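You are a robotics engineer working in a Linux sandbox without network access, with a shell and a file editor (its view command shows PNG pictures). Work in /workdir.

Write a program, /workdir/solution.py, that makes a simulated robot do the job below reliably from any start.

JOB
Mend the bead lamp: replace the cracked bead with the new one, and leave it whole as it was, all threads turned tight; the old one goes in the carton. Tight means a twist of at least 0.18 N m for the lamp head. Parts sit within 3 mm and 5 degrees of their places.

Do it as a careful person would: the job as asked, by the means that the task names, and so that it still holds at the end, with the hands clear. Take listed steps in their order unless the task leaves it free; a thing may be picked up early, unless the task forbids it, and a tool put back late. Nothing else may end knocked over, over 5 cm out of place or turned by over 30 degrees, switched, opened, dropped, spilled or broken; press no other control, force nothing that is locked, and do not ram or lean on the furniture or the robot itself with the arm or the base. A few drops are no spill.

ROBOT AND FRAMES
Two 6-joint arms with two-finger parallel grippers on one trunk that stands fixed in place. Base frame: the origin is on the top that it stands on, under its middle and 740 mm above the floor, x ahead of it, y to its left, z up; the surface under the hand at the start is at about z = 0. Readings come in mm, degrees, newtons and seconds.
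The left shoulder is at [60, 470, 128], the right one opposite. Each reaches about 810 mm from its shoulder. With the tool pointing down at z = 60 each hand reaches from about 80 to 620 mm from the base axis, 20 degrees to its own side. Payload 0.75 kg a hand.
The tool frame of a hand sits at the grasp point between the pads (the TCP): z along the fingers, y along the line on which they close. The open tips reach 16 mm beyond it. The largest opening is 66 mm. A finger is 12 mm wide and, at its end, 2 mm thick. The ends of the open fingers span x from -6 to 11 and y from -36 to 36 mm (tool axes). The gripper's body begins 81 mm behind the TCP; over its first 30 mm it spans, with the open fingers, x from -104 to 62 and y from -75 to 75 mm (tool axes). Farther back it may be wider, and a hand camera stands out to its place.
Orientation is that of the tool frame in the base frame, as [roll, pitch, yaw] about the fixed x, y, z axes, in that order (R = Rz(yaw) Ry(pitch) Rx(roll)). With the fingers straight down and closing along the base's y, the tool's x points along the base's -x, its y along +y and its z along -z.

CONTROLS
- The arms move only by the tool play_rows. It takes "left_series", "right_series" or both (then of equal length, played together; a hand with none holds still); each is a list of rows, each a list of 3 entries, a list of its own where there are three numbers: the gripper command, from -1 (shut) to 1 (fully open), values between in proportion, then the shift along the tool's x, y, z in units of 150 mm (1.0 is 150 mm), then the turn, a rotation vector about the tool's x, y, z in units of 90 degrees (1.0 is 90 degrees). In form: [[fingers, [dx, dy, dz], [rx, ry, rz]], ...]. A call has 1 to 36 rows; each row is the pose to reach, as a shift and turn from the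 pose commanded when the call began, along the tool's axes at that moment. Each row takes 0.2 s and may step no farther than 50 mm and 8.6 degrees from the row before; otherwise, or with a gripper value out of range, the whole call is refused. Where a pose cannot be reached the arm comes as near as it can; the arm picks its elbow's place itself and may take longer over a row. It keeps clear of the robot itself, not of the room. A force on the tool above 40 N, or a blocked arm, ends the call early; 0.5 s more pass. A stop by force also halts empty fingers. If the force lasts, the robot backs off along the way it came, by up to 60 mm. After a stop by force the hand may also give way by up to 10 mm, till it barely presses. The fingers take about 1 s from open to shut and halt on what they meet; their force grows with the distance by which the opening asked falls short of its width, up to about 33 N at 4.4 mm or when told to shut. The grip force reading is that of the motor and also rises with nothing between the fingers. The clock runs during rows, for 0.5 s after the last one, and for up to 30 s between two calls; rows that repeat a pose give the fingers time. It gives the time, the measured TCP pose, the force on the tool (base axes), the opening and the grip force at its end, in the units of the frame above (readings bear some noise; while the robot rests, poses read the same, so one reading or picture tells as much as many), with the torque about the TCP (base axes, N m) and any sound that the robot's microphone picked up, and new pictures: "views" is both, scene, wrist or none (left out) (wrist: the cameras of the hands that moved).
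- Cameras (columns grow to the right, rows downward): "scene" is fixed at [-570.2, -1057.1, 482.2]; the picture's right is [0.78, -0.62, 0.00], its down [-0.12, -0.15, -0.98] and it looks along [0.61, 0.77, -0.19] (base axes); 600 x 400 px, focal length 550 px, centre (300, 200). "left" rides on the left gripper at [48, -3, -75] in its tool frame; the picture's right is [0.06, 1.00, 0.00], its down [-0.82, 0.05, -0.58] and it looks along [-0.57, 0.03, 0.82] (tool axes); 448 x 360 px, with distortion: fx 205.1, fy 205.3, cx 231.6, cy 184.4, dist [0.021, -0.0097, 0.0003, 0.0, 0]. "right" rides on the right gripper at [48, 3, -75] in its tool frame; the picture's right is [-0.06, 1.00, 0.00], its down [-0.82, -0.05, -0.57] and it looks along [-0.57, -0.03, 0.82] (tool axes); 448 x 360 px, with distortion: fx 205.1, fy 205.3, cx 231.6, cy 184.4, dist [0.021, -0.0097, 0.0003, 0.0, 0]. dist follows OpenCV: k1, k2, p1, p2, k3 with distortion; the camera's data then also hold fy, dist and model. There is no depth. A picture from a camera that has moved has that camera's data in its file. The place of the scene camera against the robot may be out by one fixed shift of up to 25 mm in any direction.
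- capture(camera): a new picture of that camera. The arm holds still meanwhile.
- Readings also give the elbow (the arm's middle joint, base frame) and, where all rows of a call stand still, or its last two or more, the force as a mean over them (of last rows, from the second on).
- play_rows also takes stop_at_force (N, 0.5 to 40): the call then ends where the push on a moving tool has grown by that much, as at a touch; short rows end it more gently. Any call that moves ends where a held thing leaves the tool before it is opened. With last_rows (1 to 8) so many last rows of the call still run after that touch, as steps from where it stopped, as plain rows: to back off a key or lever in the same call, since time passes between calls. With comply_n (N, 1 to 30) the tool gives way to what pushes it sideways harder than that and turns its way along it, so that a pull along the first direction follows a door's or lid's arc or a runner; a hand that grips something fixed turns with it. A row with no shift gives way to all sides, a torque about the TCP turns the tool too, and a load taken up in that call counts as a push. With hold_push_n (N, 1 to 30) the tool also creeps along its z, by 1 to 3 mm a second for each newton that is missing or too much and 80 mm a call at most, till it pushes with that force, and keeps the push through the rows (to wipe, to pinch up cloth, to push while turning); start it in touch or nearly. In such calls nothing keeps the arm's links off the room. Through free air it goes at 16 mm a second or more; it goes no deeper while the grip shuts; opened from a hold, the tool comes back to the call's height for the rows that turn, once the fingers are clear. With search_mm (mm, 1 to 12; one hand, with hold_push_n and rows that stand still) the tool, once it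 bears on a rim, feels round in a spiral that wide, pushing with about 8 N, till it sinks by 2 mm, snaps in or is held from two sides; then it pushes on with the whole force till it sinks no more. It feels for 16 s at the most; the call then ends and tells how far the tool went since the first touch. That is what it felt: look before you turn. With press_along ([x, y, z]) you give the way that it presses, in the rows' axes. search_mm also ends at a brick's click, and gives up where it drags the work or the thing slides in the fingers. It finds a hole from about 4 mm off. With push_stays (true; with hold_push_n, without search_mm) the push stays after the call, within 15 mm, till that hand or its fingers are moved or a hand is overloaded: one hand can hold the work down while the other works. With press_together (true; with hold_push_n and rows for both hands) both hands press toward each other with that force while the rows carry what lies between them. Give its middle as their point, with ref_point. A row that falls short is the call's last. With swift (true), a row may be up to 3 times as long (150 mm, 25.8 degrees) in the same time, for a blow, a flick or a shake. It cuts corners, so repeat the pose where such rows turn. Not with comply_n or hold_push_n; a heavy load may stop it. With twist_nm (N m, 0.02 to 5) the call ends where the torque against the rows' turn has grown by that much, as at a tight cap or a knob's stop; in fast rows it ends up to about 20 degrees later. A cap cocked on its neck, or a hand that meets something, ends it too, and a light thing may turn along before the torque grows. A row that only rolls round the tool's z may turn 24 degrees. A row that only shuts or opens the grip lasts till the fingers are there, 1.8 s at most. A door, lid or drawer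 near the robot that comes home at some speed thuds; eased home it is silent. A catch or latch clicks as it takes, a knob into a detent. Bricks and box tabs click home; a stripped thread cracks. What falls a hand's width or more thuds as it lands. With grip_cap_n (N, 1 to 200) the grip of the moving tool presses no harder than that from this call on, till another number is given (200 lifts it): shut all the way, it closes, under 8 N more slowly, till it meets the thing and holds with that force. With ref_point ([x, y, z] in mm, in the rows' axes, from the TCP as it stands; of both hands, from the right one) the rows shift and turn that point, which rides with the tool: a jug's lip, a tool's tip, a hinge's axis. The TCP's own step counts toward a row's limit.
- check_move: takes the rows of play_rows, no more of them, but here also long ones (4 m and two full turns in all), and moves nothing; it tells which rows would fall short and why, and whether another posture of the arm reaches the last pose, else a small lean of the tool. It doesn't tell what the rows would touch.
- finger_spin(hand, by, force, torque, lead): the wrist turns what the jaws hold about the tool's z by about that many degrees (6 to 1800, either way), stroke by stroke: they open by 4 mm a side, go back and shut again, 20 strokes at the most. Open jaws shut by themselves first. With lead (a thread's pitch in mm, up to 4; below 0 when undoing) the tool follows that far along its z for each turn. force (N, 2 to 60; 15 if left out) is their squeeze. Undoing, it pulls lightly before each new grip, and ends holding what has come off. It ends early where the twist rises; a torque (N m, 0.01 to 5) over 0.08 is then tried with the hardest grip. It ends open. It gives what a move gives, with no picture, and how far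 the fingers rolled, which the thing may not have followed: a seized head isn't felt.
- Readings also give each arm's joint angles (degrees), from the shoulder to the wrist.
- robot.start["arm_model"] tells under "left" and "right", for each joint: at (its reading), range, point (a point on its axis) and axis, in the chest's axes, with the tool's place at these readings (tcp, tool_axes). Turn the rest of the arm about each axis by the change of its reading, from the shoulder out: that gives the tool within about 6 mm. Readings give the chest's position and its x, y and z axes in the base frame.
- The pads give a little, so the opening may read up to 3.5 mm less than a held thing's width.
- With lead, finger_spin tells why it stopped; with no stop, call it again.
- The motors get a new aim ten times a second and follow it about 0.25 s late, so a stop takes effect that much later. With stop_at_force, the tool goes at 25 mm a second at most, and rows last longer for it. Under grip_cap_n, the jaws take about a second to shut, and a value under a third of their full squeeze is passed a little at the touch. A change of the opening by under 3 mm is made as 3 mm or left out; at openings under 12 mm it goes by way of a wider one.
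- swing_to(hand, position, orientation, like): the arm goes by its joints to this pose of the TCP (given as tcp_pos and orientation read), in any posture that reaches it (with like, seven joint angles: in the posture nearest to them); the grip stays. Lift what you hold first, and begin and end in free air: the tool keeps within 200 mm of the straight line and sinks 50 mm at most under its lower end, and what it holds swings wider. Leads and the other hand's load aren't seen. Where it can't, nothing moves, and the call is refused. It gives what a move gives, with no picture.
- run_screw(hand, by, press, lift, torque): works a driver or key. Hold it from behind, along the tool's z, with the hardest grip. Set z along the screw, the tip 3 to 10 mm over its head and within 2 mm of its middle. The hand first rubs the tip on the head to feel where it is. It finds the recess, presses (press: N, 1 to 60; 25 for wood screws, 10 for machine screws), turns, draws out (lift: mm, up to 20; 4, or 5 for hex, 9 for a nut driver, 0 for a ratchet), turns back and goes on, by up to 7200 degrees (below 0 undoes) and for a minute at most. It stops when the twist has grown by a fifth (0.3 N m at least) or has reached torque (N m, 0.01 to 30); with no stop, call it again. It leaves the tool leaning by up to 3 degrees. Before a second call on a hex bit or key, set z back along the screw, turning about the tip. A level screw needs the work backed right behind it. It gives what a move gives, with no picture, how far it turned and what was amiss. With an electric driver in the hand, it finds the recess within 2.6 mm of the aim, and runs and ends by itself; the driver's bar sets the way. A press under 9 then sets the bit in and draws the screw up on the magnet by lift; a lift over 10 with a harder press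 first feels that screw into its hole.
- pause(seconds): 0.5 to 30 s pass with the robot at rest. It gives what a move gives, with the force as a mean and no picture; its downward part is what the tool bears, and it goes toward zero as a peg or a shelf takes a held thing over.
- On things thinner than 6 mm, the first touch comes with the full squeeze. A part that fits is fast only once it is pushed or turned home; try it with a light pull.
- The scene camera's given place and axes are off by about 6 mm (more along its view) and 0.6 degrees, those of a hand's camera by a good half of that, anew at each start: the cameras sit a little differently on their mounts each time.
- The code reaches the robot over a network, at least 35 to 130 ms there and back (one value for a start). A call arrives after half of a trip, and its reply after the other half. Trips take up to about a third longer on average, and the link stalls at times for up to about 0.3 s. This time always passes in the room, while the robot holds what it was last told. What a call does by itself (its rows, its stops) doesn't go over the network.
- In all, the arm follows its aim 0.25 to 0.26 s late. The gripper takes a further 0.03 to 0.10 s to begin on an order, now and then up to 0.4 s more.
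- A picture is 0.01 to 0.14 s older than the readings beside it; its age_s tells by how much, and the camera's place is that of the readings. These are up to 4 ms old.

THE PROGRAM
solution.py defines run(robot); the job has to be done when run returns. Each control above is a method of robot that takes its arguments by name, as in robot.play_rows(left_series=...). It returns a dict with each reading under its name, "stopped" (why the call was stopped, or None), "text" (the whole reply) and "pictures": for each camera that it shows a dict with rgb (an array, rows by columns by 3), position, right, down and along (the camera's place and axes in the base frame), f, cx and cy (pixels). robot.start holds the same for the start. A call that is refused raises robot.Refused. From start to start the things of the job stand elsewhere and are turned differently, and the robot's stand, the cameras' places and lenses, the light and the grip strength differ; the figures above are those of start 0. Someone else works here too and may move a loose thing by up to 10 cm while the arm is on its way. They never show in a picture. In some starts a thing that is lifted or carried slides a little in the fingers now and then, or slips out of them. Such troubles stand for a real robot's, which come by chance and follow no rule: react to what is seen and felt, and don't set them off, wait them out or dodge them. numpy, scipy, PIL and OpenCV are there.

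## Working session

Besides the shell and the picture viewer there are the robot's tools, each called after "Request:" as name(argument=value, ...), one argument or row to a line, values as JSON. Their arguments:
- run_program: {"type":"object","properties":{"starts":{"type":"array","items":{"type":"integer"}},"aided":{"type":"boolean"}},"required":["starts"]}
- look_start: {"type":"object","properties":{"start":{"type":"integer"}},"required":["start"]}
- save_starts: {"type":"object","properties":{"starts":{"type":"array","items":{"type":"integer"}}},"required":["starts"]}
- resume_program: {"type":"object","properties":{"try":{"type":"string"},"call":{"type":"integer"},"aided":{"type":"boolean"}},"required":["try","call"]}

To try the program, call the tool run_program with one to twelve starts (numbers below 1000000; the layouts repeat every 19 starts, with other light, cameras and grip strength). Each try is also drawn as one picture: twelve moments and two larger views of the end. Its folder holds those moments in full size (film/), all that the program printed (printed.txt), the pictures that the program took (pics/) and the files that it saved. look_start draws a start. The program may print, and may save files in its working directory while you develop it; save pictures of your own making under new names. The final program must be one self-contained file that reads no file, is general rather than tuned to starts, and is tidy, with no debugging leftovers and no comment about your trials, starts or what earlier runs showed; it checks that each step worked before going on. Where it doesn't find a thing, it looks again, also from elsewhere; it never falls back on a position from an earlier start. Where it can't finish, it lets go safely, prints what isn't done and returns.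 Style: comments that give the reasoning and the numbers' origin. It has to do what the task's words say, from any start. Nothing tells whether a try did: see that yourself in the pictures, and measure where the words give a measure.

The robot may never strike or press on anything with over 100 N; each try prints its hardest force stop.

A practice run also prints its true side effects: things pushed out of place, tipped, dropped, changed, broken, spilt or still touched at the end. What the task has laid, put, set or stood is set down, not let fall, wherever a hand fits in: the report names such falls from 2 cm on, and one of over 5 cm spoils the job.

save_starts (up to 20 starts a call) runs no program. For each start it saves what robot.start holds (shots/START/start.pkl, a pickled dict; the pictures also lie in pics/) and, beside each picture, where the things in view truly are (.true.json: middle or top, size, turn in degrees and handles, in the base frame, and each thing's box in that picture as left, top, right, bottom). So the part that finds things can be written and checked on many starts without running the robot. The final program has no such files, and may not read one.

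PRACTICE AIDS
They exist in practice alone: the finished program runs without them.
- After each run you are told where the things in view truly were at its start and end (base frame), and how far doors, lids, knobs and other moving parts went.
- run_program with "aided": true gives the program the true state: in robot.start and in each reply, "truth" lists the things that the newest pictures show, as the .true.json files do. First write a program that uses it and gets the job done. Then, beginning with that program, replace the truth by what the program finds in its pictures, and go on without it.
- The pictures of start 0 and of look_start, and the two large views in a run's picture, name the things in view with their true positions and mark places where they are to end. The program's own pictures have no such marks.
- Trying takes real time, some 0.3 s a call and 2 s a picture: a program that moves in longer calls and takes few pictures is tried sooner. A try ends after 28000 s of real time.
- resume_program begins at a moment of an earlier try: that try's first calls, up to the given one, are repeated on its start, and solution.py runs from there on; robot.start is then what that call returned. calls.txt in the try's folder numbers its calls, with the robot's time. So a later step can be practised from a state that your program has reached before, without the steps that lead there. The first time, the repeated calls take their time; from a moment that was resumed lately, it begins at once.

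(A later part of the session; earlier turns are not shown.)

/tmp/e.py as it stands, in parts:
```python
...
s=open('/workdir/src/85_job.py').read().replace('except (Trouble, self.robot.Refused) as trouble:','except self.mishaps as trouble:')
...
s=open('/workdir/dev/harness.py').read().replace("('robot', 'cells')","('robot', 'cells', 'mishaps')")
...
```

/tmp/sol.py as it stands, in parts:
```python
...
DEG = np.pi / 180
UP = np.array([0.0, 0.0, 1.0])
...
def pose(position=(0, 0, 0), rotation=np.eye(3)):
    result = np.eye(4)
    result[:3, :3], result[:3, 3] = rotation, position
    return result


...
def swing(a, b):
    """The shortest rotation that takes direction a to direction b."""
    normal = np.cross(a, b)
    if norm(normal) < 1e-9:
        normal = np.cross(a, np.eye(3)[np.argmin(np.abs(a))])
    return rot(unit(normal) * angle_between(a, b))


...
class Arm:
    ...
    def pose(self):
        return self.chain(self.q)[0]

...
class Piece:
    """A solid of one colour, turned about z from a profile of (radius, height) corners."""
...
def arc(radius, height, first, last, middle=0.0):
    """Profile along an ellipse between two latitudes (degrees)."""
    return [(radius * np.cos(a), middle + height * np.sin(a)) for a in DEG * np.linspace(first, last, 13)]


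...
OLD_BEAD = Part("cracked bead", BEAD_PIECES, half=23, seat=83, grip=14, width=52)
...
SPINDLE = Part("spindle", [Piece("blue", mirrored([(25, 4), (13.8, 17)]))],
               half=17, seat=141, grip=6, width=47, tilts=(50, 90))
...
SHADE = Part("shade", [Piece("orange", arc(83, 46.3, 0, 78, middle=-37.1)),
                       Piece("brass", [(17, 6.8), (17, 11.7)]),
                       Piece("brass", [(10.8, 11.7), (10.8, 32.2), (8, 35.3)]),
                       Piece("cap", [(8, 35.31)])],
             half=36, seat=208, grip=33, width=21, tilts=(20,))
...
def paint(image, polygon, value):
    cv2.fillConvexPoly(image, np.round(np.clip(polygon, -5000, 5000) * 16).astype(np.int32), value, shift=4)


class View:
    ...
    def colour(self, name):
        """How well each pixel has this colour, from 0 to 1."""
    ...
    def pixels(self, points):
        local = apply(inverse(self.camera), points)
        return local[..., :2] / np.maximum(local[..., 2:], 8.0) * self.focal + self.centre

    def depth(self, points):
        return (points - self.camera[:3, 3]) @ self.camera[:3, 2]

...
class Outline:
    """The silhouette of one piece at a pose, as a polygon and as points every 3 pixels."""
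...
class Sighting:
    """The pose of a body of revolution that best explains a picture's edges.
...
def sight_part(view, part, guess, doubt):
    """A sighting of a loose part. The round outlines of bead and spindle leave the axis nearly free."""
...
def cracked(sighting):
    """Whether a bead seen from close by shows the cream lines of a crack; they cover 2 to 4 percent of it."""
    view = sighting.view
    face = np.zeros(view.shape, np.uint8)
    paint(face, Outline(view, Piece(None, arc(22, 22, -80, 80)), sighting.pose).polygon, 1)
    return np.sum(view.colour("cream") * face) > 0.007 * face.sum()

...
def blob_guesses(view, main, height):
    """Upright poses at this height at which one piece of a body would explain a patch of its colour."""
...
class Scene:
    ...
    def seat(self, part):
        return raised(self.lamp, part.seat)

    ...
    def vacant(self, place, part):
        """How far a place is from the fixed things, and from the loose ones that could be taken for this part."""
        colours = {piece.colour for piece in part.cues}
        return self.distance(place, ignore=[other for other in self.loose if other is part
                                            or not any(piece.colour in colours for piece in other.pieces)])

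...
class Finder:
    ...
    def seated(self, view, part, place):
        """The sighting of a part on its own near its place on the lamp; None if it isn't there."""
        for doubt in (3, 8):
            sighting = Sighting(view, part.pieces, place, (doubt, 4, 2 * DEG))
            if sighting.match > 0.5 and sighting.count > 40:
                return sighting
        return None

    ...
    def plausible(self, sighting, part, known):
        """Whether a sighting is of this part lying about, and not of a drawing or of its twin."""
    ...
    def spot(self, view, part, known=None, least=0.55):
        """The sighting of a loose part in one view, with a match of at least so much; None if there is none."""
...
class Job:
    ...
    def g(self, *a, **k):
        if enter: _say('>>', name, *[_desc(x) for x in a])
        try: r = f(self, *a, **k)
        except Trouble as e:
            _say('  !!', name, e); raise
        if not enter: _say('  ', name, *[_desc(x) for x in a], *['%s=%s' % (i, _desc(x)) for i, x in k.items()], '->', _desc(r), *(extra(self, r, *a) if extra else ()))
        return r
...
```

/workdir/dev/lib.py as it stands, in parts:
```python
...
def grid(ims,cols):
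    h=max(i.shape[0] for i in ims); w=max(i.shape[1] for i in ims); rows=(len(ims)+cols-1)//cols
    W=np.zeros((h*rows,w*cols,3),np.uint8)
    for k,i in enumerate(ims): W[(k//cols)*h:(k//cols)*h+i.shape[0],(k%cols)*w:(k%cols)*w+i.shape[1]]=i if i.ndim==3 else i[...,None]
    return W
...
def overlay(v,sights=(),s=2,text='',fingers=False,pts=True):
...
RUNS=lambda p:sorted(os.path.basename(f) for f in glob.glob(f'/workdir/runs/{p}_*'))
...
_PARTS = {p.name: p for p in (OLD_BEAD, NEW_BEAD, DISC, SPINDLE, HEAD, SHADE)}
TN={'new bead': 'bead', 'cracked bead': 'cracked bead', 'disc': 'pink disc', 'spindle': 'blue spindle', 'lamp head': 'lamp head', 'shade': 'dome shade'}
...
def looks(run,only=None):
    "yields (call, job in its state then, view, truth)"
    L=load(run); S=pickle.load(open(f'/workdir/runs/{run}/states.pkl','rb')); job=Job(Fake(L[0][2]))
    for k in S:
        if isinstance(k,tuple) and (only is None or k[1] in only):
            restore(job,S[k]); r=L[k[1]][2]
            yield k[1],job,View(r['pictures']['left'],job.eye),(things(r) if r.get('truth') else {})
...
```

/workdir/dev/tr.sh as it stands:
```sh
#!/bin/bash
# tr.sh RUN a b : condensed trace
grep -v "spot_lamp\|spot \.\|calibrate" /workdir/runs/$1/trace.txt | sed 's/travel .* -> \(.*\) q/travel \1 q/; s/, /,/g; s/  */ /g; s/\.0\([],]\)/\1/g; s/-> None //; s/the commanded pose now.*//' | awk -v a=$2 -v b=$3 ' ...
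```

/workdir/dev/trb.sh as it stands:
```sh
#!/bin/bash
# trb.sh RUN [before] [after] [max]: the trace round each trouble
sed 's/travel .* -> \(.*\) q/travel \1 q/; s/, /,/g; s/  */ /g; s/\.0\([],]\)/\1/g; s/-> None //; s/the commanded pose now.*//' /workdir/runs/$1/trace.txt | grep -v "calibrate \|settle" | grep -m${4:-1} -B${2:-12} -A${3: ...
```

```bash
cd /workdir && grep -n "TEST DROP spindle" runs/029_start96/trace.txt; dev/trb.sh 029_start96 3 22 4 | tail -62; dev/tr.sh 029_start96 440 480 | tail -32
```

```text
310:[235 395]   TEST DROP spindle row 3 of 8
[153 274] shut_on cracked bead [94.6,231.3,82.7] -> True w 50.4
[153 274] >> lift_off
[154 280] slide [95.1,229.4,218.8] 14.0 -> True at [95.45,230.75,217.69] F [-0.4,-0.2,-4.7]
[155 280] measure_hold -> . [1.92,0.21,11.61] ax [0,0,-1] at [95.44,232.65,206.07] [96,236,206] t0
[155 280] == step [] held cracked bead
[155 280] >> discard
[155 280] >> fetch cracked bead
[155 280] >> find_carton
--
[238 400] !! travel the spindle slipped out of the fingers
[238 400] !! enter the spindle slipped out of the fingers
[238 400] !! thread the spindle slipped out of the fingers
[238 400] >> recover
[239 402] >> retrieve spindle [118.6,184.8,186.6] False
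[240 403] travel [94.9,231.5,234.5] q [82,-23,111,-0,91,-0] at [95.12,233.15,238.91]
[241 403] perched . spindle [200,173,17] t0
[242 405] travel [94.9,231.5,200.5] q [82,-22,118,0,84,-0] at [94.27,232.21,199.21]
[243 405] spot_lamp . -> S(0.68 n241 [95.5,229.5,-8.6] ax[-0.015,0.06,0.998]) [96,235,85] t0
[243 405] seated . spindle [92.9,239.6,132.1] -> S(0.91 n80 [93.4,237.7,132.4] ax[-0.001,0.002,1]) [200,173,17] t0
[243 405] == step ['new bead','disc','spindle'] held None
[243 405] >> fetch lamp head
[243 405] >> find lamp head
[246 411] travel [237.1,301.8,105.9] q [44,-16,131,-0,65,0] at [238.25,301.82,105.66]
[247 411] spot . lamp head [230.6,305.2,28.5] least=0.45 -> S(0.98 n105 [231,305.1,29] ax[-0.004,-0.001,1]) [230,308,29] t0
[247 411] >> pick_up lamp head False
[248 412] travel [231,305.1,88.1] q [44,-16,135,0,61,-1] at [230.61,305.41,88.3]
[249 412] track . lamp head -> True [230.63,305.27,29.03] [-0,-0,1] [230,308,29] t0
[250 416] slide [230.6,305.3,31] 14.0 -> True at [230.59,304.57,30.89] F [-0.1,-1,3.5]
[251 416] track . lamp head -> True [230.7,304.63,27.82] [0,-0,1] [230,308,29] t0
[252 417] shut_on lamp head [230.7,304.6,27.8] -> True w 39.2
[253 419] slide [230.5,305,90.1] -> True at [229.31,306.06,89.69] F [1.2,0.4,-4.6]
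[254 419] measure_hold needed=False -> . [-0.26,0.15,2.16] ax [0,-0,-1] at [229.6,306,87.53] [229,310,88] t0
[254 419] >> thread
[254 419] >> enter
[255 421] TEST DROP lamp head row 5 of 9
--
[258 426] !! travel the lamp head slipped out of the fingers
[258 426] !! enter the lamp head slipped out of the fingers
[258 426] !! thread the lamp head slipped out of the fingers
[258 426] >> recover
[259 428] >> retrieve lamp head [104.8,201.6,257.4] False
[260 429] travel [92.9,239.6,257.5] q [82,-23,108,-0,96,0] at [93.5,238.93,256.47]
[261 429] perched . lamp head [152,230,59] t0
[262 431] travel [92.9,239.6,245.5] q [82,-24,110,0,93,-1] at [92.18,239.4,246.14]
[263 431] spot_lamp . [96,235,85] t0
[263 431] seated . lamp head [92.9,239.6,182.1] [152,230,59] t0
[263 431] >> find lamp head
[264 433] travel [110.4,176.1,148.2] q [80,1,106,-0,88,-0] at [111.98,176.22,145.48]
[265 433] spot . lamp head [104.8,201.6,28.5] least=0.45 -> S(0.59 n91 [157.8,229.6,42.7] ax[-0.044,-0.064,0.997]) [152,230,59] t0
[266 439] travel [180.2,214.8,115.6] q [61,-1,115,6,80,21] at [178.93,214.02,115.05]
[267 439] spot . lamp head [104.8,201.6,28.5] -> S(1.00 n116 [151.1,226.3,58.8] ax[0.006,-0.004,1]) [152,230,59] t0
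[267 439] == step ['new bead','disc','spindle'] held None
[267 439] >> fetch lamp head
[267 439] >> find lamp head
[268 441] travel [158.3,227.2,136.2] q [68,-16,124,0,71,58] at [158.37,228,137.06]
[269 441] spot . lamp head [151.1,226.3,58.8] least=0.45 -> S(0.84 n103 [150.8,226.3,59.3] ax[-0.007,0.003,1]) [152,230,59] t0
[269 441] >> pick_up lamp head False
[270 446] travel [177.7,214,110.5] q [55,7,110,15,90,27] at [176.94,213.99,110.69]
[271 446] track . lamp head -> True [151.04,226.84,58.32] [0,-0.01,1] [152,230,59] t0
[272 449] slide [151.9,226.4,60.1] 14.0 -> True at [152.9,225.22,61.24] F [1.4,-0.6,2.5]
[273 449] track . lamp head -> True [151.32,226.5,57.84] [0,-0.01,1] [152,230,59] t0
[274 451] shut_on lamp head [151.3,226.5,57.8] -> True w 38.8
[449 753] travel [172.1,698,101] q [-64,-14,130,0,64,-0] at [171.23,697.49,100.75]
[450 753] track . shade -> True [172.03,696.53,36.56] [0.01,-0,1] [170,696,36] t0
[451 755] slide [172.9,698.3,69.6] 14.0 -> True at [172.77,699.8,69.17] F [-0.3,-0.1,3.1]
[452 755] track . shade -> True [172.02,696.58,36.69] [0.01,-0.01,1] [170,696,36] t0
[452 755] settle [172.9,698.4,69.7] 1.8 at [172.77,699.8,69.17]
[453 757] shut_on shade [172,696.6,36.7] -> True w 21.0
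[454 758] slide [173.1,699.3,128.7] -> True at [172.75,697.59,127.02] F [0.6,0.3,-3.9]
[455 758] measure_hold needed=False -> . [2.82,0.38,32.24] ax [0.01,-0,-1] at [171,695.22,94.79] [169,695,94] t0
[455 758] >> find_lamp
[456 763] travel [261.7,438.1,333.8] q [10,-26,94,-1,112,-43] at [259.4,437.8,333.71]
[458 766] travel [88.9,253.6,297.2] q [82,-24,101,-0,104,0] at [90.85,252.7,294.7]
[459 766] measure_hold -> . [2.82,0.35,32.25] ax [0.01,-0.01,-1] at [90.95,256.21,262.52] [91,260,262] t1
[460 768] slide [89.1,253.6,262.9] 14.0 -> True at [89.62,255.21,264.91] F [-0.4,-3.2,1.2]
[461 769] slide [89.1,253.6,260.9] -> True at [89.29,253.6,258.5] F [0.4,-0.6,1]
[462 770] slide [89.1,253.6,257.9] -> True at [88.6,252.83,257.32] F [-0.4,0.7,0.1]
[463 771] slide [89.1,253.6,254.9] -> True at [89.06,253.75,256.54] F [0.9,-3.9,2.2]
[464 772] slide [89.1,253.6,251.9] -> True at [89.64,254.07,251.28] F [-0.9,0.3,1]
[465 772] slide [89.1,253.6,248.9] -> True at [88.97,252.49,248.9] F [2.1,-3.5,1.5]
[466 773] slide [89.1,253.6,245.9] -> True at [89.09,253.27,247.13] F [-0.4,-4,1.7]
[467 774] slide [89.1,253.6,242.9] -> True at [89.08,253.13,242.76] F [0.5,-5,1.8]
[469 777] press 233.36 -> True at [89.01,253.62,240.32] F [0.1,-4.4,1.9]
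[470 777] measure_hold -> . [2.88,0.37,32.15] ax [0.01,-0.01,-1] at [88.75,256.53,208.17] [89,260,208] t0
[472 780] slide [89.8,254.3,273.8] -> True at [89.75,254.26,270.49] F [-0.7,2.6,-3.8]
[473 780] seated . shade [88.9,256.2,207.7] -> S(0.93 n178 [88.7,256.3,207.6] ax[-0.005,0.004,1]) [89,260,208] t0
[473 780] == step ['new bead','disc','spindle','lamp head','shade'] held None
[473 780] >> check
[476 788] travel [314.5,297.7,222.3] q [30,-5,97,6,96,-142] at [315.85,298.74,222.84]
[477 788] check S(0.95 n123 [89.1,257.6,-3.2] ax[-0.01,-0.007,1]) [90,260,85] t0 [89,260,208] t0
[477 788] check S(0.76 n135 [86.3,257.1,206.9] ax[0.018,0.001,1]) [90,260,85] t0 [89,260,208] t0
[477 788] == step ['new bead','disc','spindle','lamp head','shade'] held None
[478 789] >> unload
[479 797] travel [232.2,550.3,350] q [-26,-27,92,1,115,-1] at [229.42,550.34,349.01]
```

```bash
cd /workdir && dev/trb.sh 029_start90 3 14 1; echo; dev/tr.sh 029_start92 36 60; dev/tr.sh 029_start92 150 200; echo; dev/trb.sh 029_start95 3 24 1
```

```text
[33 61] !! travel the shade slipped out of the fingers
[33 61] !! set_down the shade slipped out of the fingers
[33 61] !! park the shade slipped out of the fingers
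[33 61] >> recover
[34 63] >> retrieve shade [260.7,626.4,321.1] False
[34 63] >> find shade
[35 65] travel [249.5,613.5,193.1] q [-37,-23,119,0,83,1] at [249.13,614.37,196.93]
[36 65] spot . shade [260.7,626.4,36] least=0.45 [296,590,41] t3
[37 68] travel [229.1,595.4,291.5] q [-36,-27,105,-0,103,1] at [227.99,594.91,287.75]
[38 68] spot . shade [260.7,626.4,36] least=0.45 [296,590,41] t3
[39 70] travel [232.2,550.4,350] q [-25,-26,91,0,115,-0] at [234.32,550.98,349.34]
[40 70] spot . shade [260.7,626.4,36] least=0.45 [296,590,41] t3
[41 73] travel [109.2,653.6,350] q [-76,-27,91,0,115,-0] at [107.65,652.4,352.51]
[42 73] spot . shade [260.7,626.4,36] least=0.45 -> S(0.99 n139 [299.2,609,33.5] ax[0.009,0.06,0.998]) [296,590,41] t3
[43 76] travel [286.4,597.8,190.6] q [-30,-18,116,0,82,-0] at [286.35,600.8,188.68]
[44 76] spot . shade [260.7,626.4,36] [296,590,41] t3
[45 79] travel [345.8,635.1,330] q [-30,-13,85,-0,93,0] at [345.63,633.87,328.83]
[46 79] spot . shade [260.7,626.4,36] least=0.45 [296,590,41] t3

[36 60] shut_on shade [180.5,167.1,208.5] -> True w 21.2
[37 62] slide [180.2,165.8,300.8] -> True at [180.63,165.35,299.55] F [-2.3,3.4,-4.5]
[38 62] measure_hold needed=False -> . [1.53,0.27,32.11] ax [-0,-0.01,-1] at [180.2,166.87,267.44] [175,169,267] t0
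[38 62] == step ['cracked bead','disc','spindle','lamp head'] held shade
[38 62] >> park
[38 62] >> set_down [244,652,0] .
[38 62] TEST DROP shade row 2 of 22
[41 66] !! travel the shade slipped out of the fingers
[41 66] !! set_down the shade slipped out of the fingers
[41 66] !! park the shade slipped out of the fingers
[41 66] >> recover
[42 68] >> retrieve shade [284.1,253.5,270.4] True
[43 70] travel [179.9,167,317.5] q [69,-5,78,-1,106,0] at [176.82,168.45,320.21]
[44 70] perched . shade [294,267,33] t142
[45 72] travel [179.9,167,273.8] q [69,-6,88,-0,98,0] at [178.7,167.64,273.88]
[46 72] seated . shade [179.9,167,208.2] [294,267,33] t142
[46 72] >> find shade
[48 76] travel [272.3,266.4,189.7] q [44,-11,110,-0,82,-0] at [274.19,266.74,190.09]
[50 78] travel [295.8,286,249] q [38,-11,99,0,92,-1] at [294.67,285.74,245.85]
[51 78] == step ['cracked bead','disc','spindle','lamp head'] held None
[52 81] travel [169.3,194.6,263.9] q [69,-12,96,-1,96,1] at [169.16,195.06,266.99]
[54 87] travel [160.1,145,263.7] q [73,-3,87,0,97,124] at [159.7,144.88,262.9]
[56 92] travel [94.3,142.7,246.3] q [84,-6,93,-0,93,16] at [96.03,142.98,244.84]
[58 94] travel [154,231.7,242] q [68,-36,123,1,68,-0] at [151.87,232.08,244.09]
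[60 97] travel [255.5,220.9,246.2] q [52,-8,96,-0,92,-16] at [256.93,219.5,243.59]
[150 256] settle [179.7,167.3,200.5] 2.5 at [178.53,166.82,199.72]
[151 262] STOP: stopped in row 6 (left hand): the force on the tool changed by as much as was asked; 
[152 263] slide [179.7,167.3,94.1] 14.0 -> False at [180.59,168.32,96.92] F [-1.3,2.2,-0.3]
[153 263] seated . cracked bead [179,169.2,80.1] -> S(0.76 n119 [179.9,169.2,82.8] ax[0.002,0,1]) [174,169,83] t0
[153 263] settle [180.7,167.3,96.8] 1.3 at [180.59,168.32,96.92]
[154 265] shut_on cracked bead [179.9,169.2,82.8] -> True w 51.7
[154 265] >> lift_off
[155 270] slide [180.4,168.5,221.6] 14.0 -> True at [180.16,166.6,217.61] F [-0.2,-1.2,-4]
[156 270] measure_hold -> . [0.18,0.3,13.81] ax [0.04,-0,-1] at [180.26,167.04,203.81] [175,167,203] t0
[156 270] == step [] held cracked bead
[156 270] >> discard
[156 270] >> fetch cracked bead
[156 270] >> find_carton
[157 274] travel [243.2,55.8,221.4] q [66,19,65,-0,96,53] at [244.25,57.11,221.84]
[158 274] match . . . . -> . [236,-104] 70.0 1.0 0.75
[158 274] >> set_down [236,-104,4] .
[159 278] travel [235.4,-103.1,77.3] q [73,59,23,-0,93,0] at [236.5,-106.07,75.38]
[160 278] measure_hold needed=False -> . [-1.44,0.6,15.21] ax [0.03,0,-1] at [238.01,-108.52,60.36] [229,-110,61] t6
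[161 280] slide [234.6,-101.5,47.4] 14.0 -> True at [233.1,-99.01,41.03] F [3,-10.5,1.2]
[162 281] press 31.4 -> True at [233.57,-100.54,40.65] F [2,-9.6,4.8]
[164 284] slide [232.5,-96.6,77.7] -> True at [231.72,-96.37,70.39] F [-0.2,0,-3.2]
[165 284] track . cracked bead -> True [234.86,-104.46,23.57] [-0,0.02,1] [226,-105,27] t0
[165 284] >> find_carton
[166 287] travel [205.5,-5.1,237.3] q [73,17,66,-1,81,0] at [205.91,-2.34,242.42]
[167 287] match . . . . -> . [240,-104] 70.0 1.0 1.0
[167 287] == step [] held None
[167 287] >> fetch new bead
[167 287] >> fetch shade
[167 287] >> find shade
[168 290] travel [301.4,288.3,242.5] q [36,-11,99,1,92,-1] at [300.08,288.01,245.61]
[170 293] travel [278.7,303.6,340.9] q [37,-13,82,0,111,0] at [278.38,305.15,340.59]
[171 293] >> pick_up shade True
[172 296] travel [307.6,277.7,152.1] q [38,-6,112,-0,74,57] at [308.2,277.82,150.81]
[173 296] track . shade -> False [305.75,277.08,86.41] [0.42,0.15,0.9] [294,267,33] t142
[173 296] >> find shade
[174 300] travel [292.7,288.9,240.2] q [38,-12,101,0,91,0] at [291.86,288.39,240.7]
[175 300] >> pick_up shade True
[176 304] travel [314,278.8,154.1] q [37,-6,111,0,75,55] at [313.97,279.24,153.75]
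[177 304] track . shade -> False [312.08,278.16,88.41] [0.42,0.15,0.89] [294,267,33] t142
[177 304] >> find shade
[178 307] travel [298.9,289.8,242.2] q [37,-12,100,-0,91,-0] at [298.71,290,242.25]
[180 309] travel [283.4,289.5,187.9] q [39,-13,111,0,82,-0] at [282.93,289.38,189.25]
[181 309] >> pick_up shade True
[182 314] travel [312.5,284.5,158.7] q [36,-7,112,-0,75,74] at [311.56,285.62,155.23]
[183 314] track . shade -> False [310.92,283.28,92.56] [0.3,0.24,0.92] [294,267,33] t142
[183 314] >> find shade
[184 317] travel [297.6,294.7,246.3] q [36,-12,100,0,92,0] at [297.83,294.1,247.87]
[186 320] travel [274.7,309.8,344.7] q [37,-13,82,-0,112,-0] at [274,309.33,345.07]
[188 322] travel [291.9,289.9,240.4] q [38,-12,101,-0,91,-0] at [292.54,289.63,240.39]
[189 322] >> pick_up shade True
[190 326] travel [314.7,279.1,154.3] q [36,-6,111,0,75,56] at [315.02,279.3,153.44]
[191 326] track . shade -> False [312.78,278.44,88.8] [0.43,0.15,0.89] [294,267,33] t142
[191 326] >> find shade
[192 330] travel [299.5,290,242.5] q [37,-12,100,-0,91,0] at [298.93,290.39,243.13]
[194 332] travel [299.6,288.1,232.8] q [37,-11,101,0,90,-0] at [299.11,287.25,232.07]
[196 334] travel [276.8,305.3,340.9] q [37,-13,82,-0,111,0] at [276.48,306.26,342.07]
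[197 334] >> pick_up shade True
[198 338] travel [307,278.2,152.3] q [38,-7,112,0,74,57] at [306.46,277.07,151.37]
[199 338] track . shade -> False [305.16,277.52,86.57] [0.41,0.15,0.9] [294,267,33] t142
[199 338] >> find shade
[200 341] travel [292.1,289.3,240.3] q [38,-12,101,-0,91,0] at [291.76,289.62,240.11]

[142 256] !! travel the cracked bead slipped out of the fingers
[142 256] !! set_down the cracked bead slipped out of the fingers
[142 256] !! discard the cracked bead slipped out of the fingers
[142 256] >> recover
[143 258] >> retrieve cracked bead [258.6,-14.4,103.3] False
[143 258] >> find cracked bead
[144 259] travel [259.3,-14.5,106.1] q [68,36,59,0,84,-0] at [259.16,-16.56,105.59]
[145 259] spot . cracked bead [258.6,-14.4,23] least=0.45 [335,279,26] t159
[146 262] travel [238.1,28.3,274.9] q [68,31,37,0,113,0] at [240.66,25.5,266.42]
[147 262] spot . cracked bead [258.6,-14.4,23] least=0.45 [335,279,26] t159
[148 264] travel [173.1,159.8,330] q [70,-14,86,-0,92,-0] at [171.39,164.06,333.03]
[149 264] spot . cracked bead [258.6,-14.4,23] least=0.45 [335,279,26] t159
[150 266] travel [313,257.8,330] q [40,-13,85,1,93,0] at [310.64,257.46,329.96]
[151 266] spot . cracked bead [258.6,-14.4,23] least=0.45 -> S(0.91 n33 [335.2,275,28.3] ax[0.252,0.123,0.96]) [335,279,26] t159
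[152 269] travel [335.8,275.2,111.4] q [35,0,112,-0,67,-1] at [337.92,276.46,111.19]
[153 269] spot . cracked bead [258.6,-14.4,23] [335,279,26] t159
[154 272] travel [109.4,286.4,350] q [76,-27,92,-0,115,1] at [107.26,287.65,350.99]
[155 272] spot . cracked bead [258.6,-14.4,23] least=0.45 -> S(0.70 n30 [337.3,274.6,24.4] ax[0.283,0.111,0.953]) [335,279,26] t159
[156 276] travel [337.9,274.9,107.6] q [35,2,112,-0,67,-0] at [337.24,273.55,103.96]
[157 276] spot . cracked bead [258.6,-14.4,23] [335,279,26] t159
[160 283] travel [2.9,144.9,330] q [100,-12,86,-0,92,-0] at [0.68,144.16,325.88]
[161 283] spot . cracked bead [258.6,-14.4,23] least=0.45 [335,279,26] t159
[162 287] travel [232.4,389.6,350] q [25,-27,92,1,115,0] at [229.53,389.13,349.46]
[163 287] spot . cracked bead [258.6,-14.4,23] least=0.45 -> S(0.85 n26 [335.1,275.7,23.5] ax[0.343,0.092,0.935]) [335,279,26] t159
[164 290] travel [335.7,275.9,106.6] q [34,1,113,-0,67,-1] at [337.04,281.05,104.37]
[165 290] spot . cracked bead [258.6,-14.4,23] [335,279,26] t159
[166 293] travel [388.9,441.1,330] q [5,-13,86,0,92,0] at [386.25,439.71,330.76]
[167 293] spot . cracked bead [258.6,-14.4,23] least=0.45 [335,279,26] t159
```

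```bash
cd /workdir && cat > /tmp/a.py <<'E'
exec(open('/workdir/dev/lib.py').read())
ims=[]
for run,part,ns in (('029_start96',SPINDLE,[241,243]),('029_start90',SHADE,[36,38,42,44]),('029_start92',SHADE,[49,169,173]),('029_start95',OLD_BEAD,[151,153,157])):
  for n,job,v,T in looks(run,only=ns):
    t=T.get(TN[part.name]); 
    if run.endswith('96'): s=job.finder.seated(v,part,job.scene.seat(part))
    else:
        job.scene.loose.pop(part,None); s=job.finder.spot(v,part,None,0.45)
    print(run,n,t['centre'],t.get('tilt'),'->',s and (round(s.match,2),s.count,s.pose[:3,3],s.pose[:3,2]),'vacant',job.scene.vacant(np.array(t['centre']),part), {p.name:f[:3,3] for p,f in job.scene.loose.items()})
    if run[-2:] in('90','95'):
        q=sight_part(v,part,pose(np.array(t['centre'])+([3,18,0] if part is SHADE else [0,-4,0])),(10,10,8*DEG)); print('    direct',q.match,q.pose[:3,3],job.finder.plausible(q,part,None),[g[:3,3] for g in blob_guesses(v,part.pieces[0],part.half+4)], part.round and cracked(q))
    im=overlay(v,[s] if s else [],s=1,text=run+' '+str(n)); ims.append(im)
cv2.imwrite('/tmp/a.png',grid(ims,4))
E
python3 /tmp/a.py
```

```text
029_start96 241 [200.0, 173.0, 17.0] 0 -> (np.float64(1.0), np.int64(67), array([ 93.8 , 237.87, 136.69]), array([ 0., -0.,  1.])) vacant 50.45235342010642 {'shade': array([172.7 , 698.48,  36.31]), 'lamp head': array([230.61, 305.21,  28.46]), 'cracked bead': array([233.9 , -58.42,  23.46])}
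029_start96 243 [200.0, 173.0, 17.0] 0 -> (np.float64(0.9), np.int64(80), array([ 93.43, 237.7 , 132.56]), array([-0., -0.,  1.])) vacant 50.45235342010642 {'shade': array([172.7 , 698.48,  36.31]), 'lamp head': array([230.61, 305.21,  28.46]), 'cracked bead': array([233.9 , -58.42,  23.46])}
029_start90 36 [296.0, 590.0, 41.0] 3 -> None vacant 101.59340048912698 {'new bead': array([278.61, 475.99,  22.91])}
    direct 0.9651162790697675 [299.2  606.62  37.13] True [array([293.7 , 568.39,  40.  ])] False
029_start90 38 [296.0, 590.0, 41.0] 3 -> None vacant 101.59340048912698 {'new bead': array([278.61, 475.99,  22.91])}
    direct 1.0 [299.06 606.75  35.1 ] True [array([290.33, 559.72,  40.  ])] False
029_start90 42 [296.0, 590.0, 41.0] 3 -> (np.float64(0.99), np.int64(139), array([299.18, 609.04,  33.48]), array([0.01, 0.06, 1.  ])) vacant 101.59340048912698 {'new bead': array([278.61, 475.99,  22.91])}
    direct 0.9856115107913669 [299.13 609.04  33.64] True [array([293.25, 596.3 ,  40.  ])] False
029_start90 44 [296.0, 590.0, 41.0] 3 -> None vacant 101.59340048912698 {'new bead': array([278.61, 475.99,  22.91])}
    direct 1.0 [298.87 605.69  37.45] True [array([294.42, 570.35,  40.  ])] False
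029_start92 49 [294.0, 267.0, 33.0] 142 -> (np.float64(0.67), np.int64(202), array([308.87, 274.35,  95.29]), array([0.23, 0.09, 0.97])) vacant 66.91675916523045 {'new bead': array([223.8 , 353.19,  20.05])}
029_start92 169 [294.0, 267.0, 33.0] 142 -> None vacant 66.91675916523045 {'new bead': array([223.8 , 353.19,  20.05]), 'lamp head': array([254.27, 495.56,  30.01]), 'spindle': array([ 49.9 , 269.14,  16.68]), 'disc': array([209.2 , 603.19,   8.57]), 'cracked bead': array([ 234.86, -104.46,   23.57])}
029_start92 173 [294.0, 267.0, 33.0] 142 -> None vacant 66.91675916523045 {'new bead': array([223.8 , 353.19,  20.05]), 'lamp head': array([254.27, 495.56,  30.01]), 'spindle': array([ 49.9 , 269.14,  16.68]), 'disc': array([209.2 , 603.19,   8.57]), 'cracked bead': array([ 234.86, -104.46,   23.57])}
029_start95 151 [335.0, 279.0, 26.0] 159 -> (np.float64(0.91), np.int64(33), array([335.18, 274.98,  28.29]), array([0.25, 0.12, 0.96])) vacant 67.15581355564565 {'new bead': array([217.32, 415.29,  26.82]), 'shade': array([159.32, 711.26,  37.68]), 'lamp head': array([291.07, 281.11,  28.79]), 'spindle': array([ 53.37, 268.94,  17.49]), 'disc': array([242.37, 558.01,   9.63])}
    direct 0.9090909090909091 [335.27 274.93  27.98] True [array([335.43, 274.23,  27.  ]), array([735.73, 409.37,  27.  ])] False
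029_start95 153 [335.0, 279.0, 26.0] 159 -> (np.float64(0.86), np.int64(76), array([335.47, 274.34,  27.07]), array([0.27, 0.13, 0.95])) vacant 67.15581355564565 {'new bead': array([217.32, 415.29,  26.82]), 'shade': array([159.32, 711.26,  37.68]), 'lamp head': array([291.07, 281.11,  28.79]), 'spindle': array([ 53.37, 268.94,  17.49]), 'disc': array([242.37, 558.01,   9.63])}
    direct 0.8552631578947368 [335.46 274.34  27.08] True [array([336.18, 273.58,  27.  ])] False
029_start95 157 [335.0, 279.0, 26.0] 159 -> (np.float64(0.7), np.int64(77), array([335.72, 273.17,  23.39]), array([0.32, 0.16, 0.94])) vacant 67.15581355564565 {'new bead': array([217.32, 415.29,  26.82]), 'shade': array([159.32, 711.26,  37.68]), 'lamp head': array([291.07, 281.11,  28.79]), 'spindle': array([ 53.37, 268.94,  17.49]), 'disc': array([242.37, 558.01,   9.63])}
    direct 0.7012987012987013 [335.65 273.23  23.44] True [array([335.98, 273.39,  27.  ])] False
```

View /tmp/a.png

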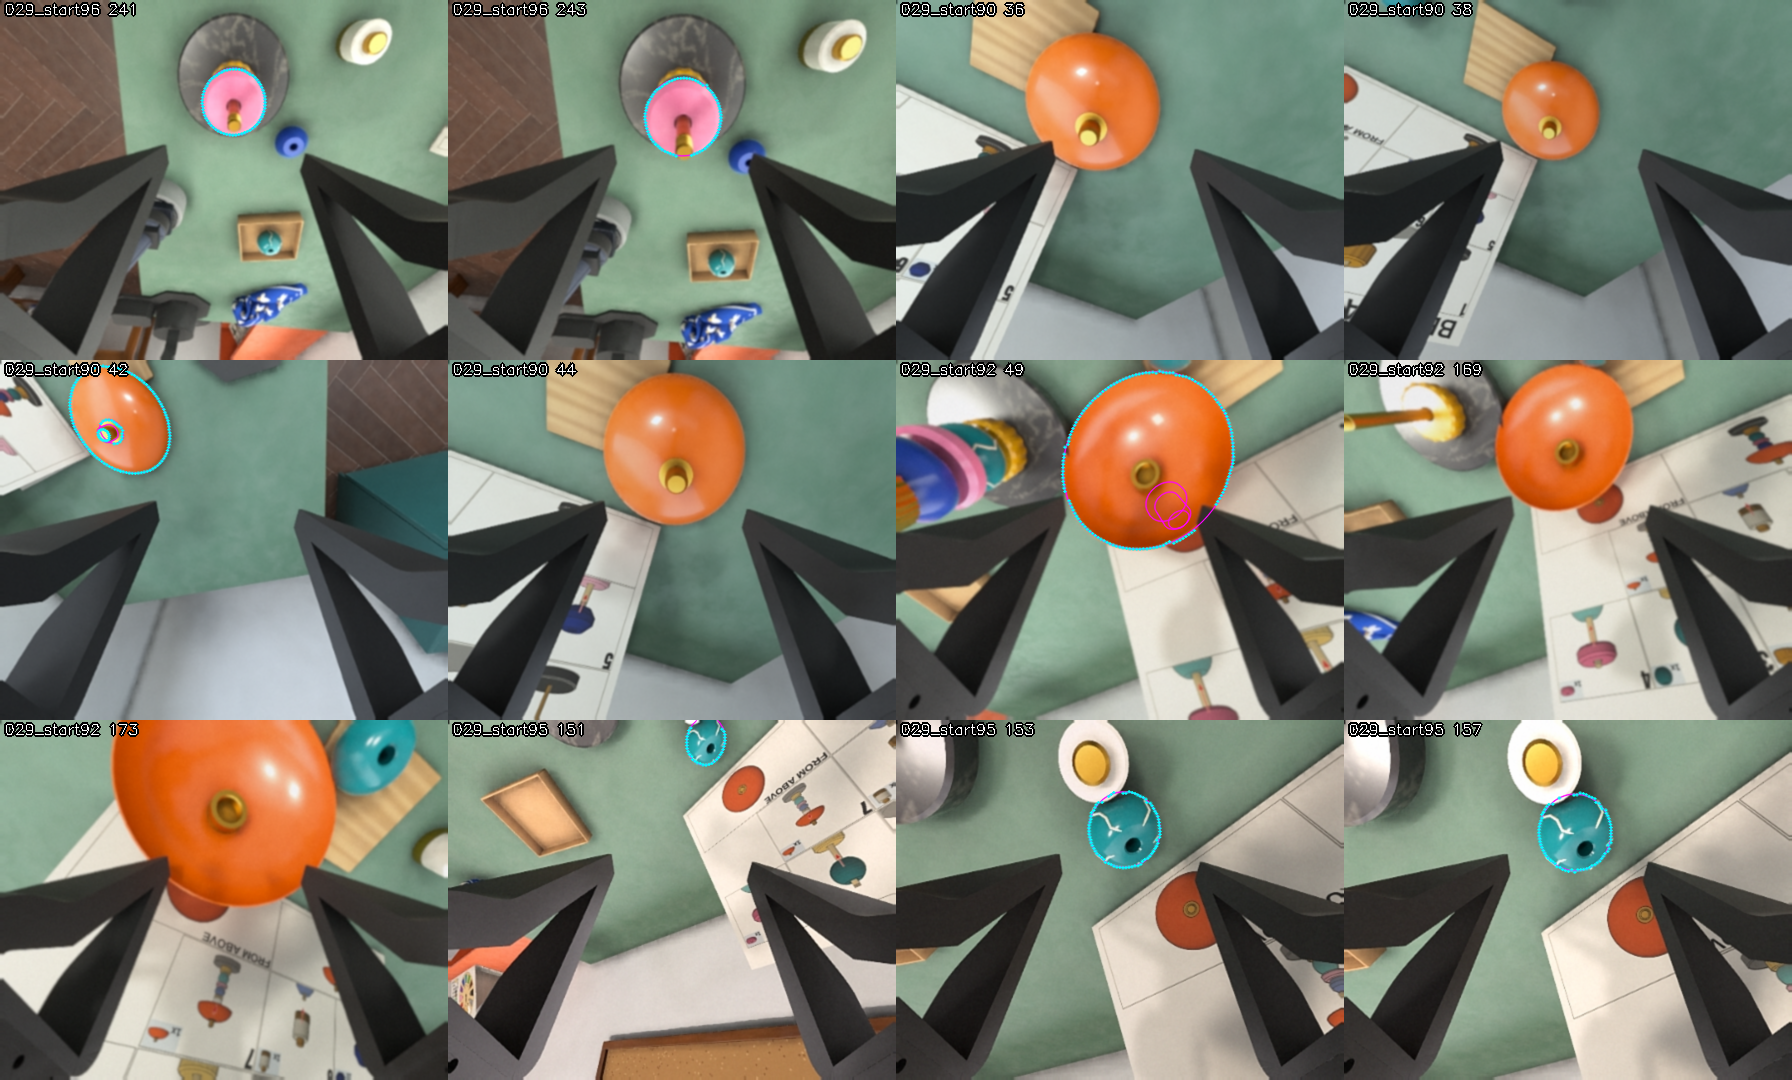

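```bash
cd /workdir && cat > /tmp/a.py <<'E'
exec(open('/workdir/dev/lib.py').read())
import re
from multiprocessing import Pool
def do(run):
    out=[]
    tr=open(f'/workdir/runs/{run}/trace.txt').read()
    calls={}
    for m in re.finditer(r'\[(\d+) \d+\]\s+(spot|seated|perched) \. (new bead|cracked bead|disc|spindle|lamp head|shade) .*?-> S\((\S+) n\d+ (\[[^\]]*\]) ax(\[[^\]]*\])',tr):
        calls[int(m.group(1))]=(m.group(2),m.group(3),np.array(eval(m.group(5))),np.array(eval(m.group(6))))
    for m in re.finditer(r'\[(\d+) \d+\]\s+(track) \. (new bead|cracked bead|disc|spindle|lamp head|shade) -> True (\[[^\]]*\]) (\[[^\]]*\])',tr):
        calls[int(m.group(1))]=(m.group(2),m.group(3),np.array(eval(m.group(4))),np.array(eval(m.group(5))))
    for n,job,v,T in looks(run,only=list(calls)):
        kind,name,p,ax=calls[n]; part=_PARTS[name]
        s=Sighting(v,part.pieces,pose(p,swing(UP,ax)),(1,1,1*DEG))
        lab=[k for k,c in enumerate(s.colours) if c==part.pieces[0].colour][0]
        m=(s.labels==lab)&(v.fingers==0)
        share=float(v.colour(part.pieces[0].colour)[m].mean()) if m.any() else -1
        px=None
        if part.round and v.depth(p)<220:
            uv=v.pixels(p); r=27*205/v.depth(p)
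            face=np.zeros(v.shape,np.uint8); paint(face,Outline(v,Piece(None,arc(22,22,-80,80)),s.pose).polygon,1)
            x,y,w,h=cv2.boundingRect(face); px=(v.hsv[y:y+h,x:x+w].copy(),face[y:y+h,x:x+w].copy(),v.fingers[y:y+h,x:x+w].copy(),v.colour('cream')[y:y+h,x:x+w].copy(),v.depth(p),v.rgb[y:y+h,x:x+w].copy())
        out.append((run,n,kind,name,share,s.match,px))
    return out
cv2.setNumThreads(1)
with Pool(2) as p: R=sum(p.map(do,RUNS('029')+RUNS('018')+RUNS('017')+RUNS('016')),[])
pickle.dump(R,open('/tmp/R.pkl','wb'))
for name in _PARTS:
    v=np.array([r[4] for r in R if r[3]==name]); print(name,len(v),np.percentile(v,[0,1,5,25,50]))
for r in R:
    if r[4]<0.6: print(r[:6])
E
OMP_NUM_THREADS=1 OPENBLAS_NUM_THREADS=1 python3 /tmp/a.py
```

```text
cracked bead 135 [0.45 0.55 0.66 0.7  0.73]
new bead 404 [-1.    0.78  0.79  0.9   0.93]
disc 290 [0.84 0.87 0.88 0.89 0.98]
spindle 272 [0.   0.73 0.78 0.85 0.94]
lamp head 684 [0.   0.56 0.75 0.87 0.91]
shade 365 [0.63 0.76 0.92 0.96 0.97]
('029_start100', 289, 'track', 'lamp head', 0.5326061844825745, np.float64(0.9191176470588235))
('029_start100', 291, 'track', 'lamp head', 0.22862239181995392, np.float64(0.7902439024390244))
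('029_start100', 329, 'track', 'lamp head', 0.3863324224948883, np.float64(0.9310344827586207))
('029_start91', 262, 'track', 'lamp head', 0.5939204692840576, np.float64(0.9461077844311377))
('029_start91', 292, 'track', 'lamp head', 0.5791934132575989, np.float64(0.9833333333333333))
('029_start91', 312, 'track', 'lamp head', 0.23602506518363953, np.float64(0.8863636363636364))
('029_start94', 359, 'track', 'lamp head', 0.5149103403091431, np.float64(0.9828571428571429))
('029_start96', 243, 'seated', 'spindle', 0.0, np.float64(0.9))
('029_start97', 166, 'spot', 'cracked bead', 0.5038213133811951, np.float64(0.7727272727272727))
('029_start97', 175, 'spot', 'cracked bead', 0.4464288651943207, np.float64(0.8421052631578947))
('029_start99', 113, 'spot', 'lamp head', 0.0016821417957544327, np.float64(0.5789473684210527))
('018_start80', 148, 'spot', 'spindle', 0.5785308480262756, np.float64(0.5555555555555556))
('018_start81', 284, 'track', 'lamp head', 0.5710442662239075, np.float64(0.9941520467836257))
('018_start81', 300, 'track', 'lamp head', 0.5409913659095764, np.float64(0.9766081871345029))
('018_start84', 18, 'spot', 'new bead', -1, 0.0)
('017_start68', 251, 'track', 'lamp head', 0.5690015554428101, np.float64(0.9795918367346939))
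('016_start65', 20, 'spot', 'new bead', -1, 0.0)
```

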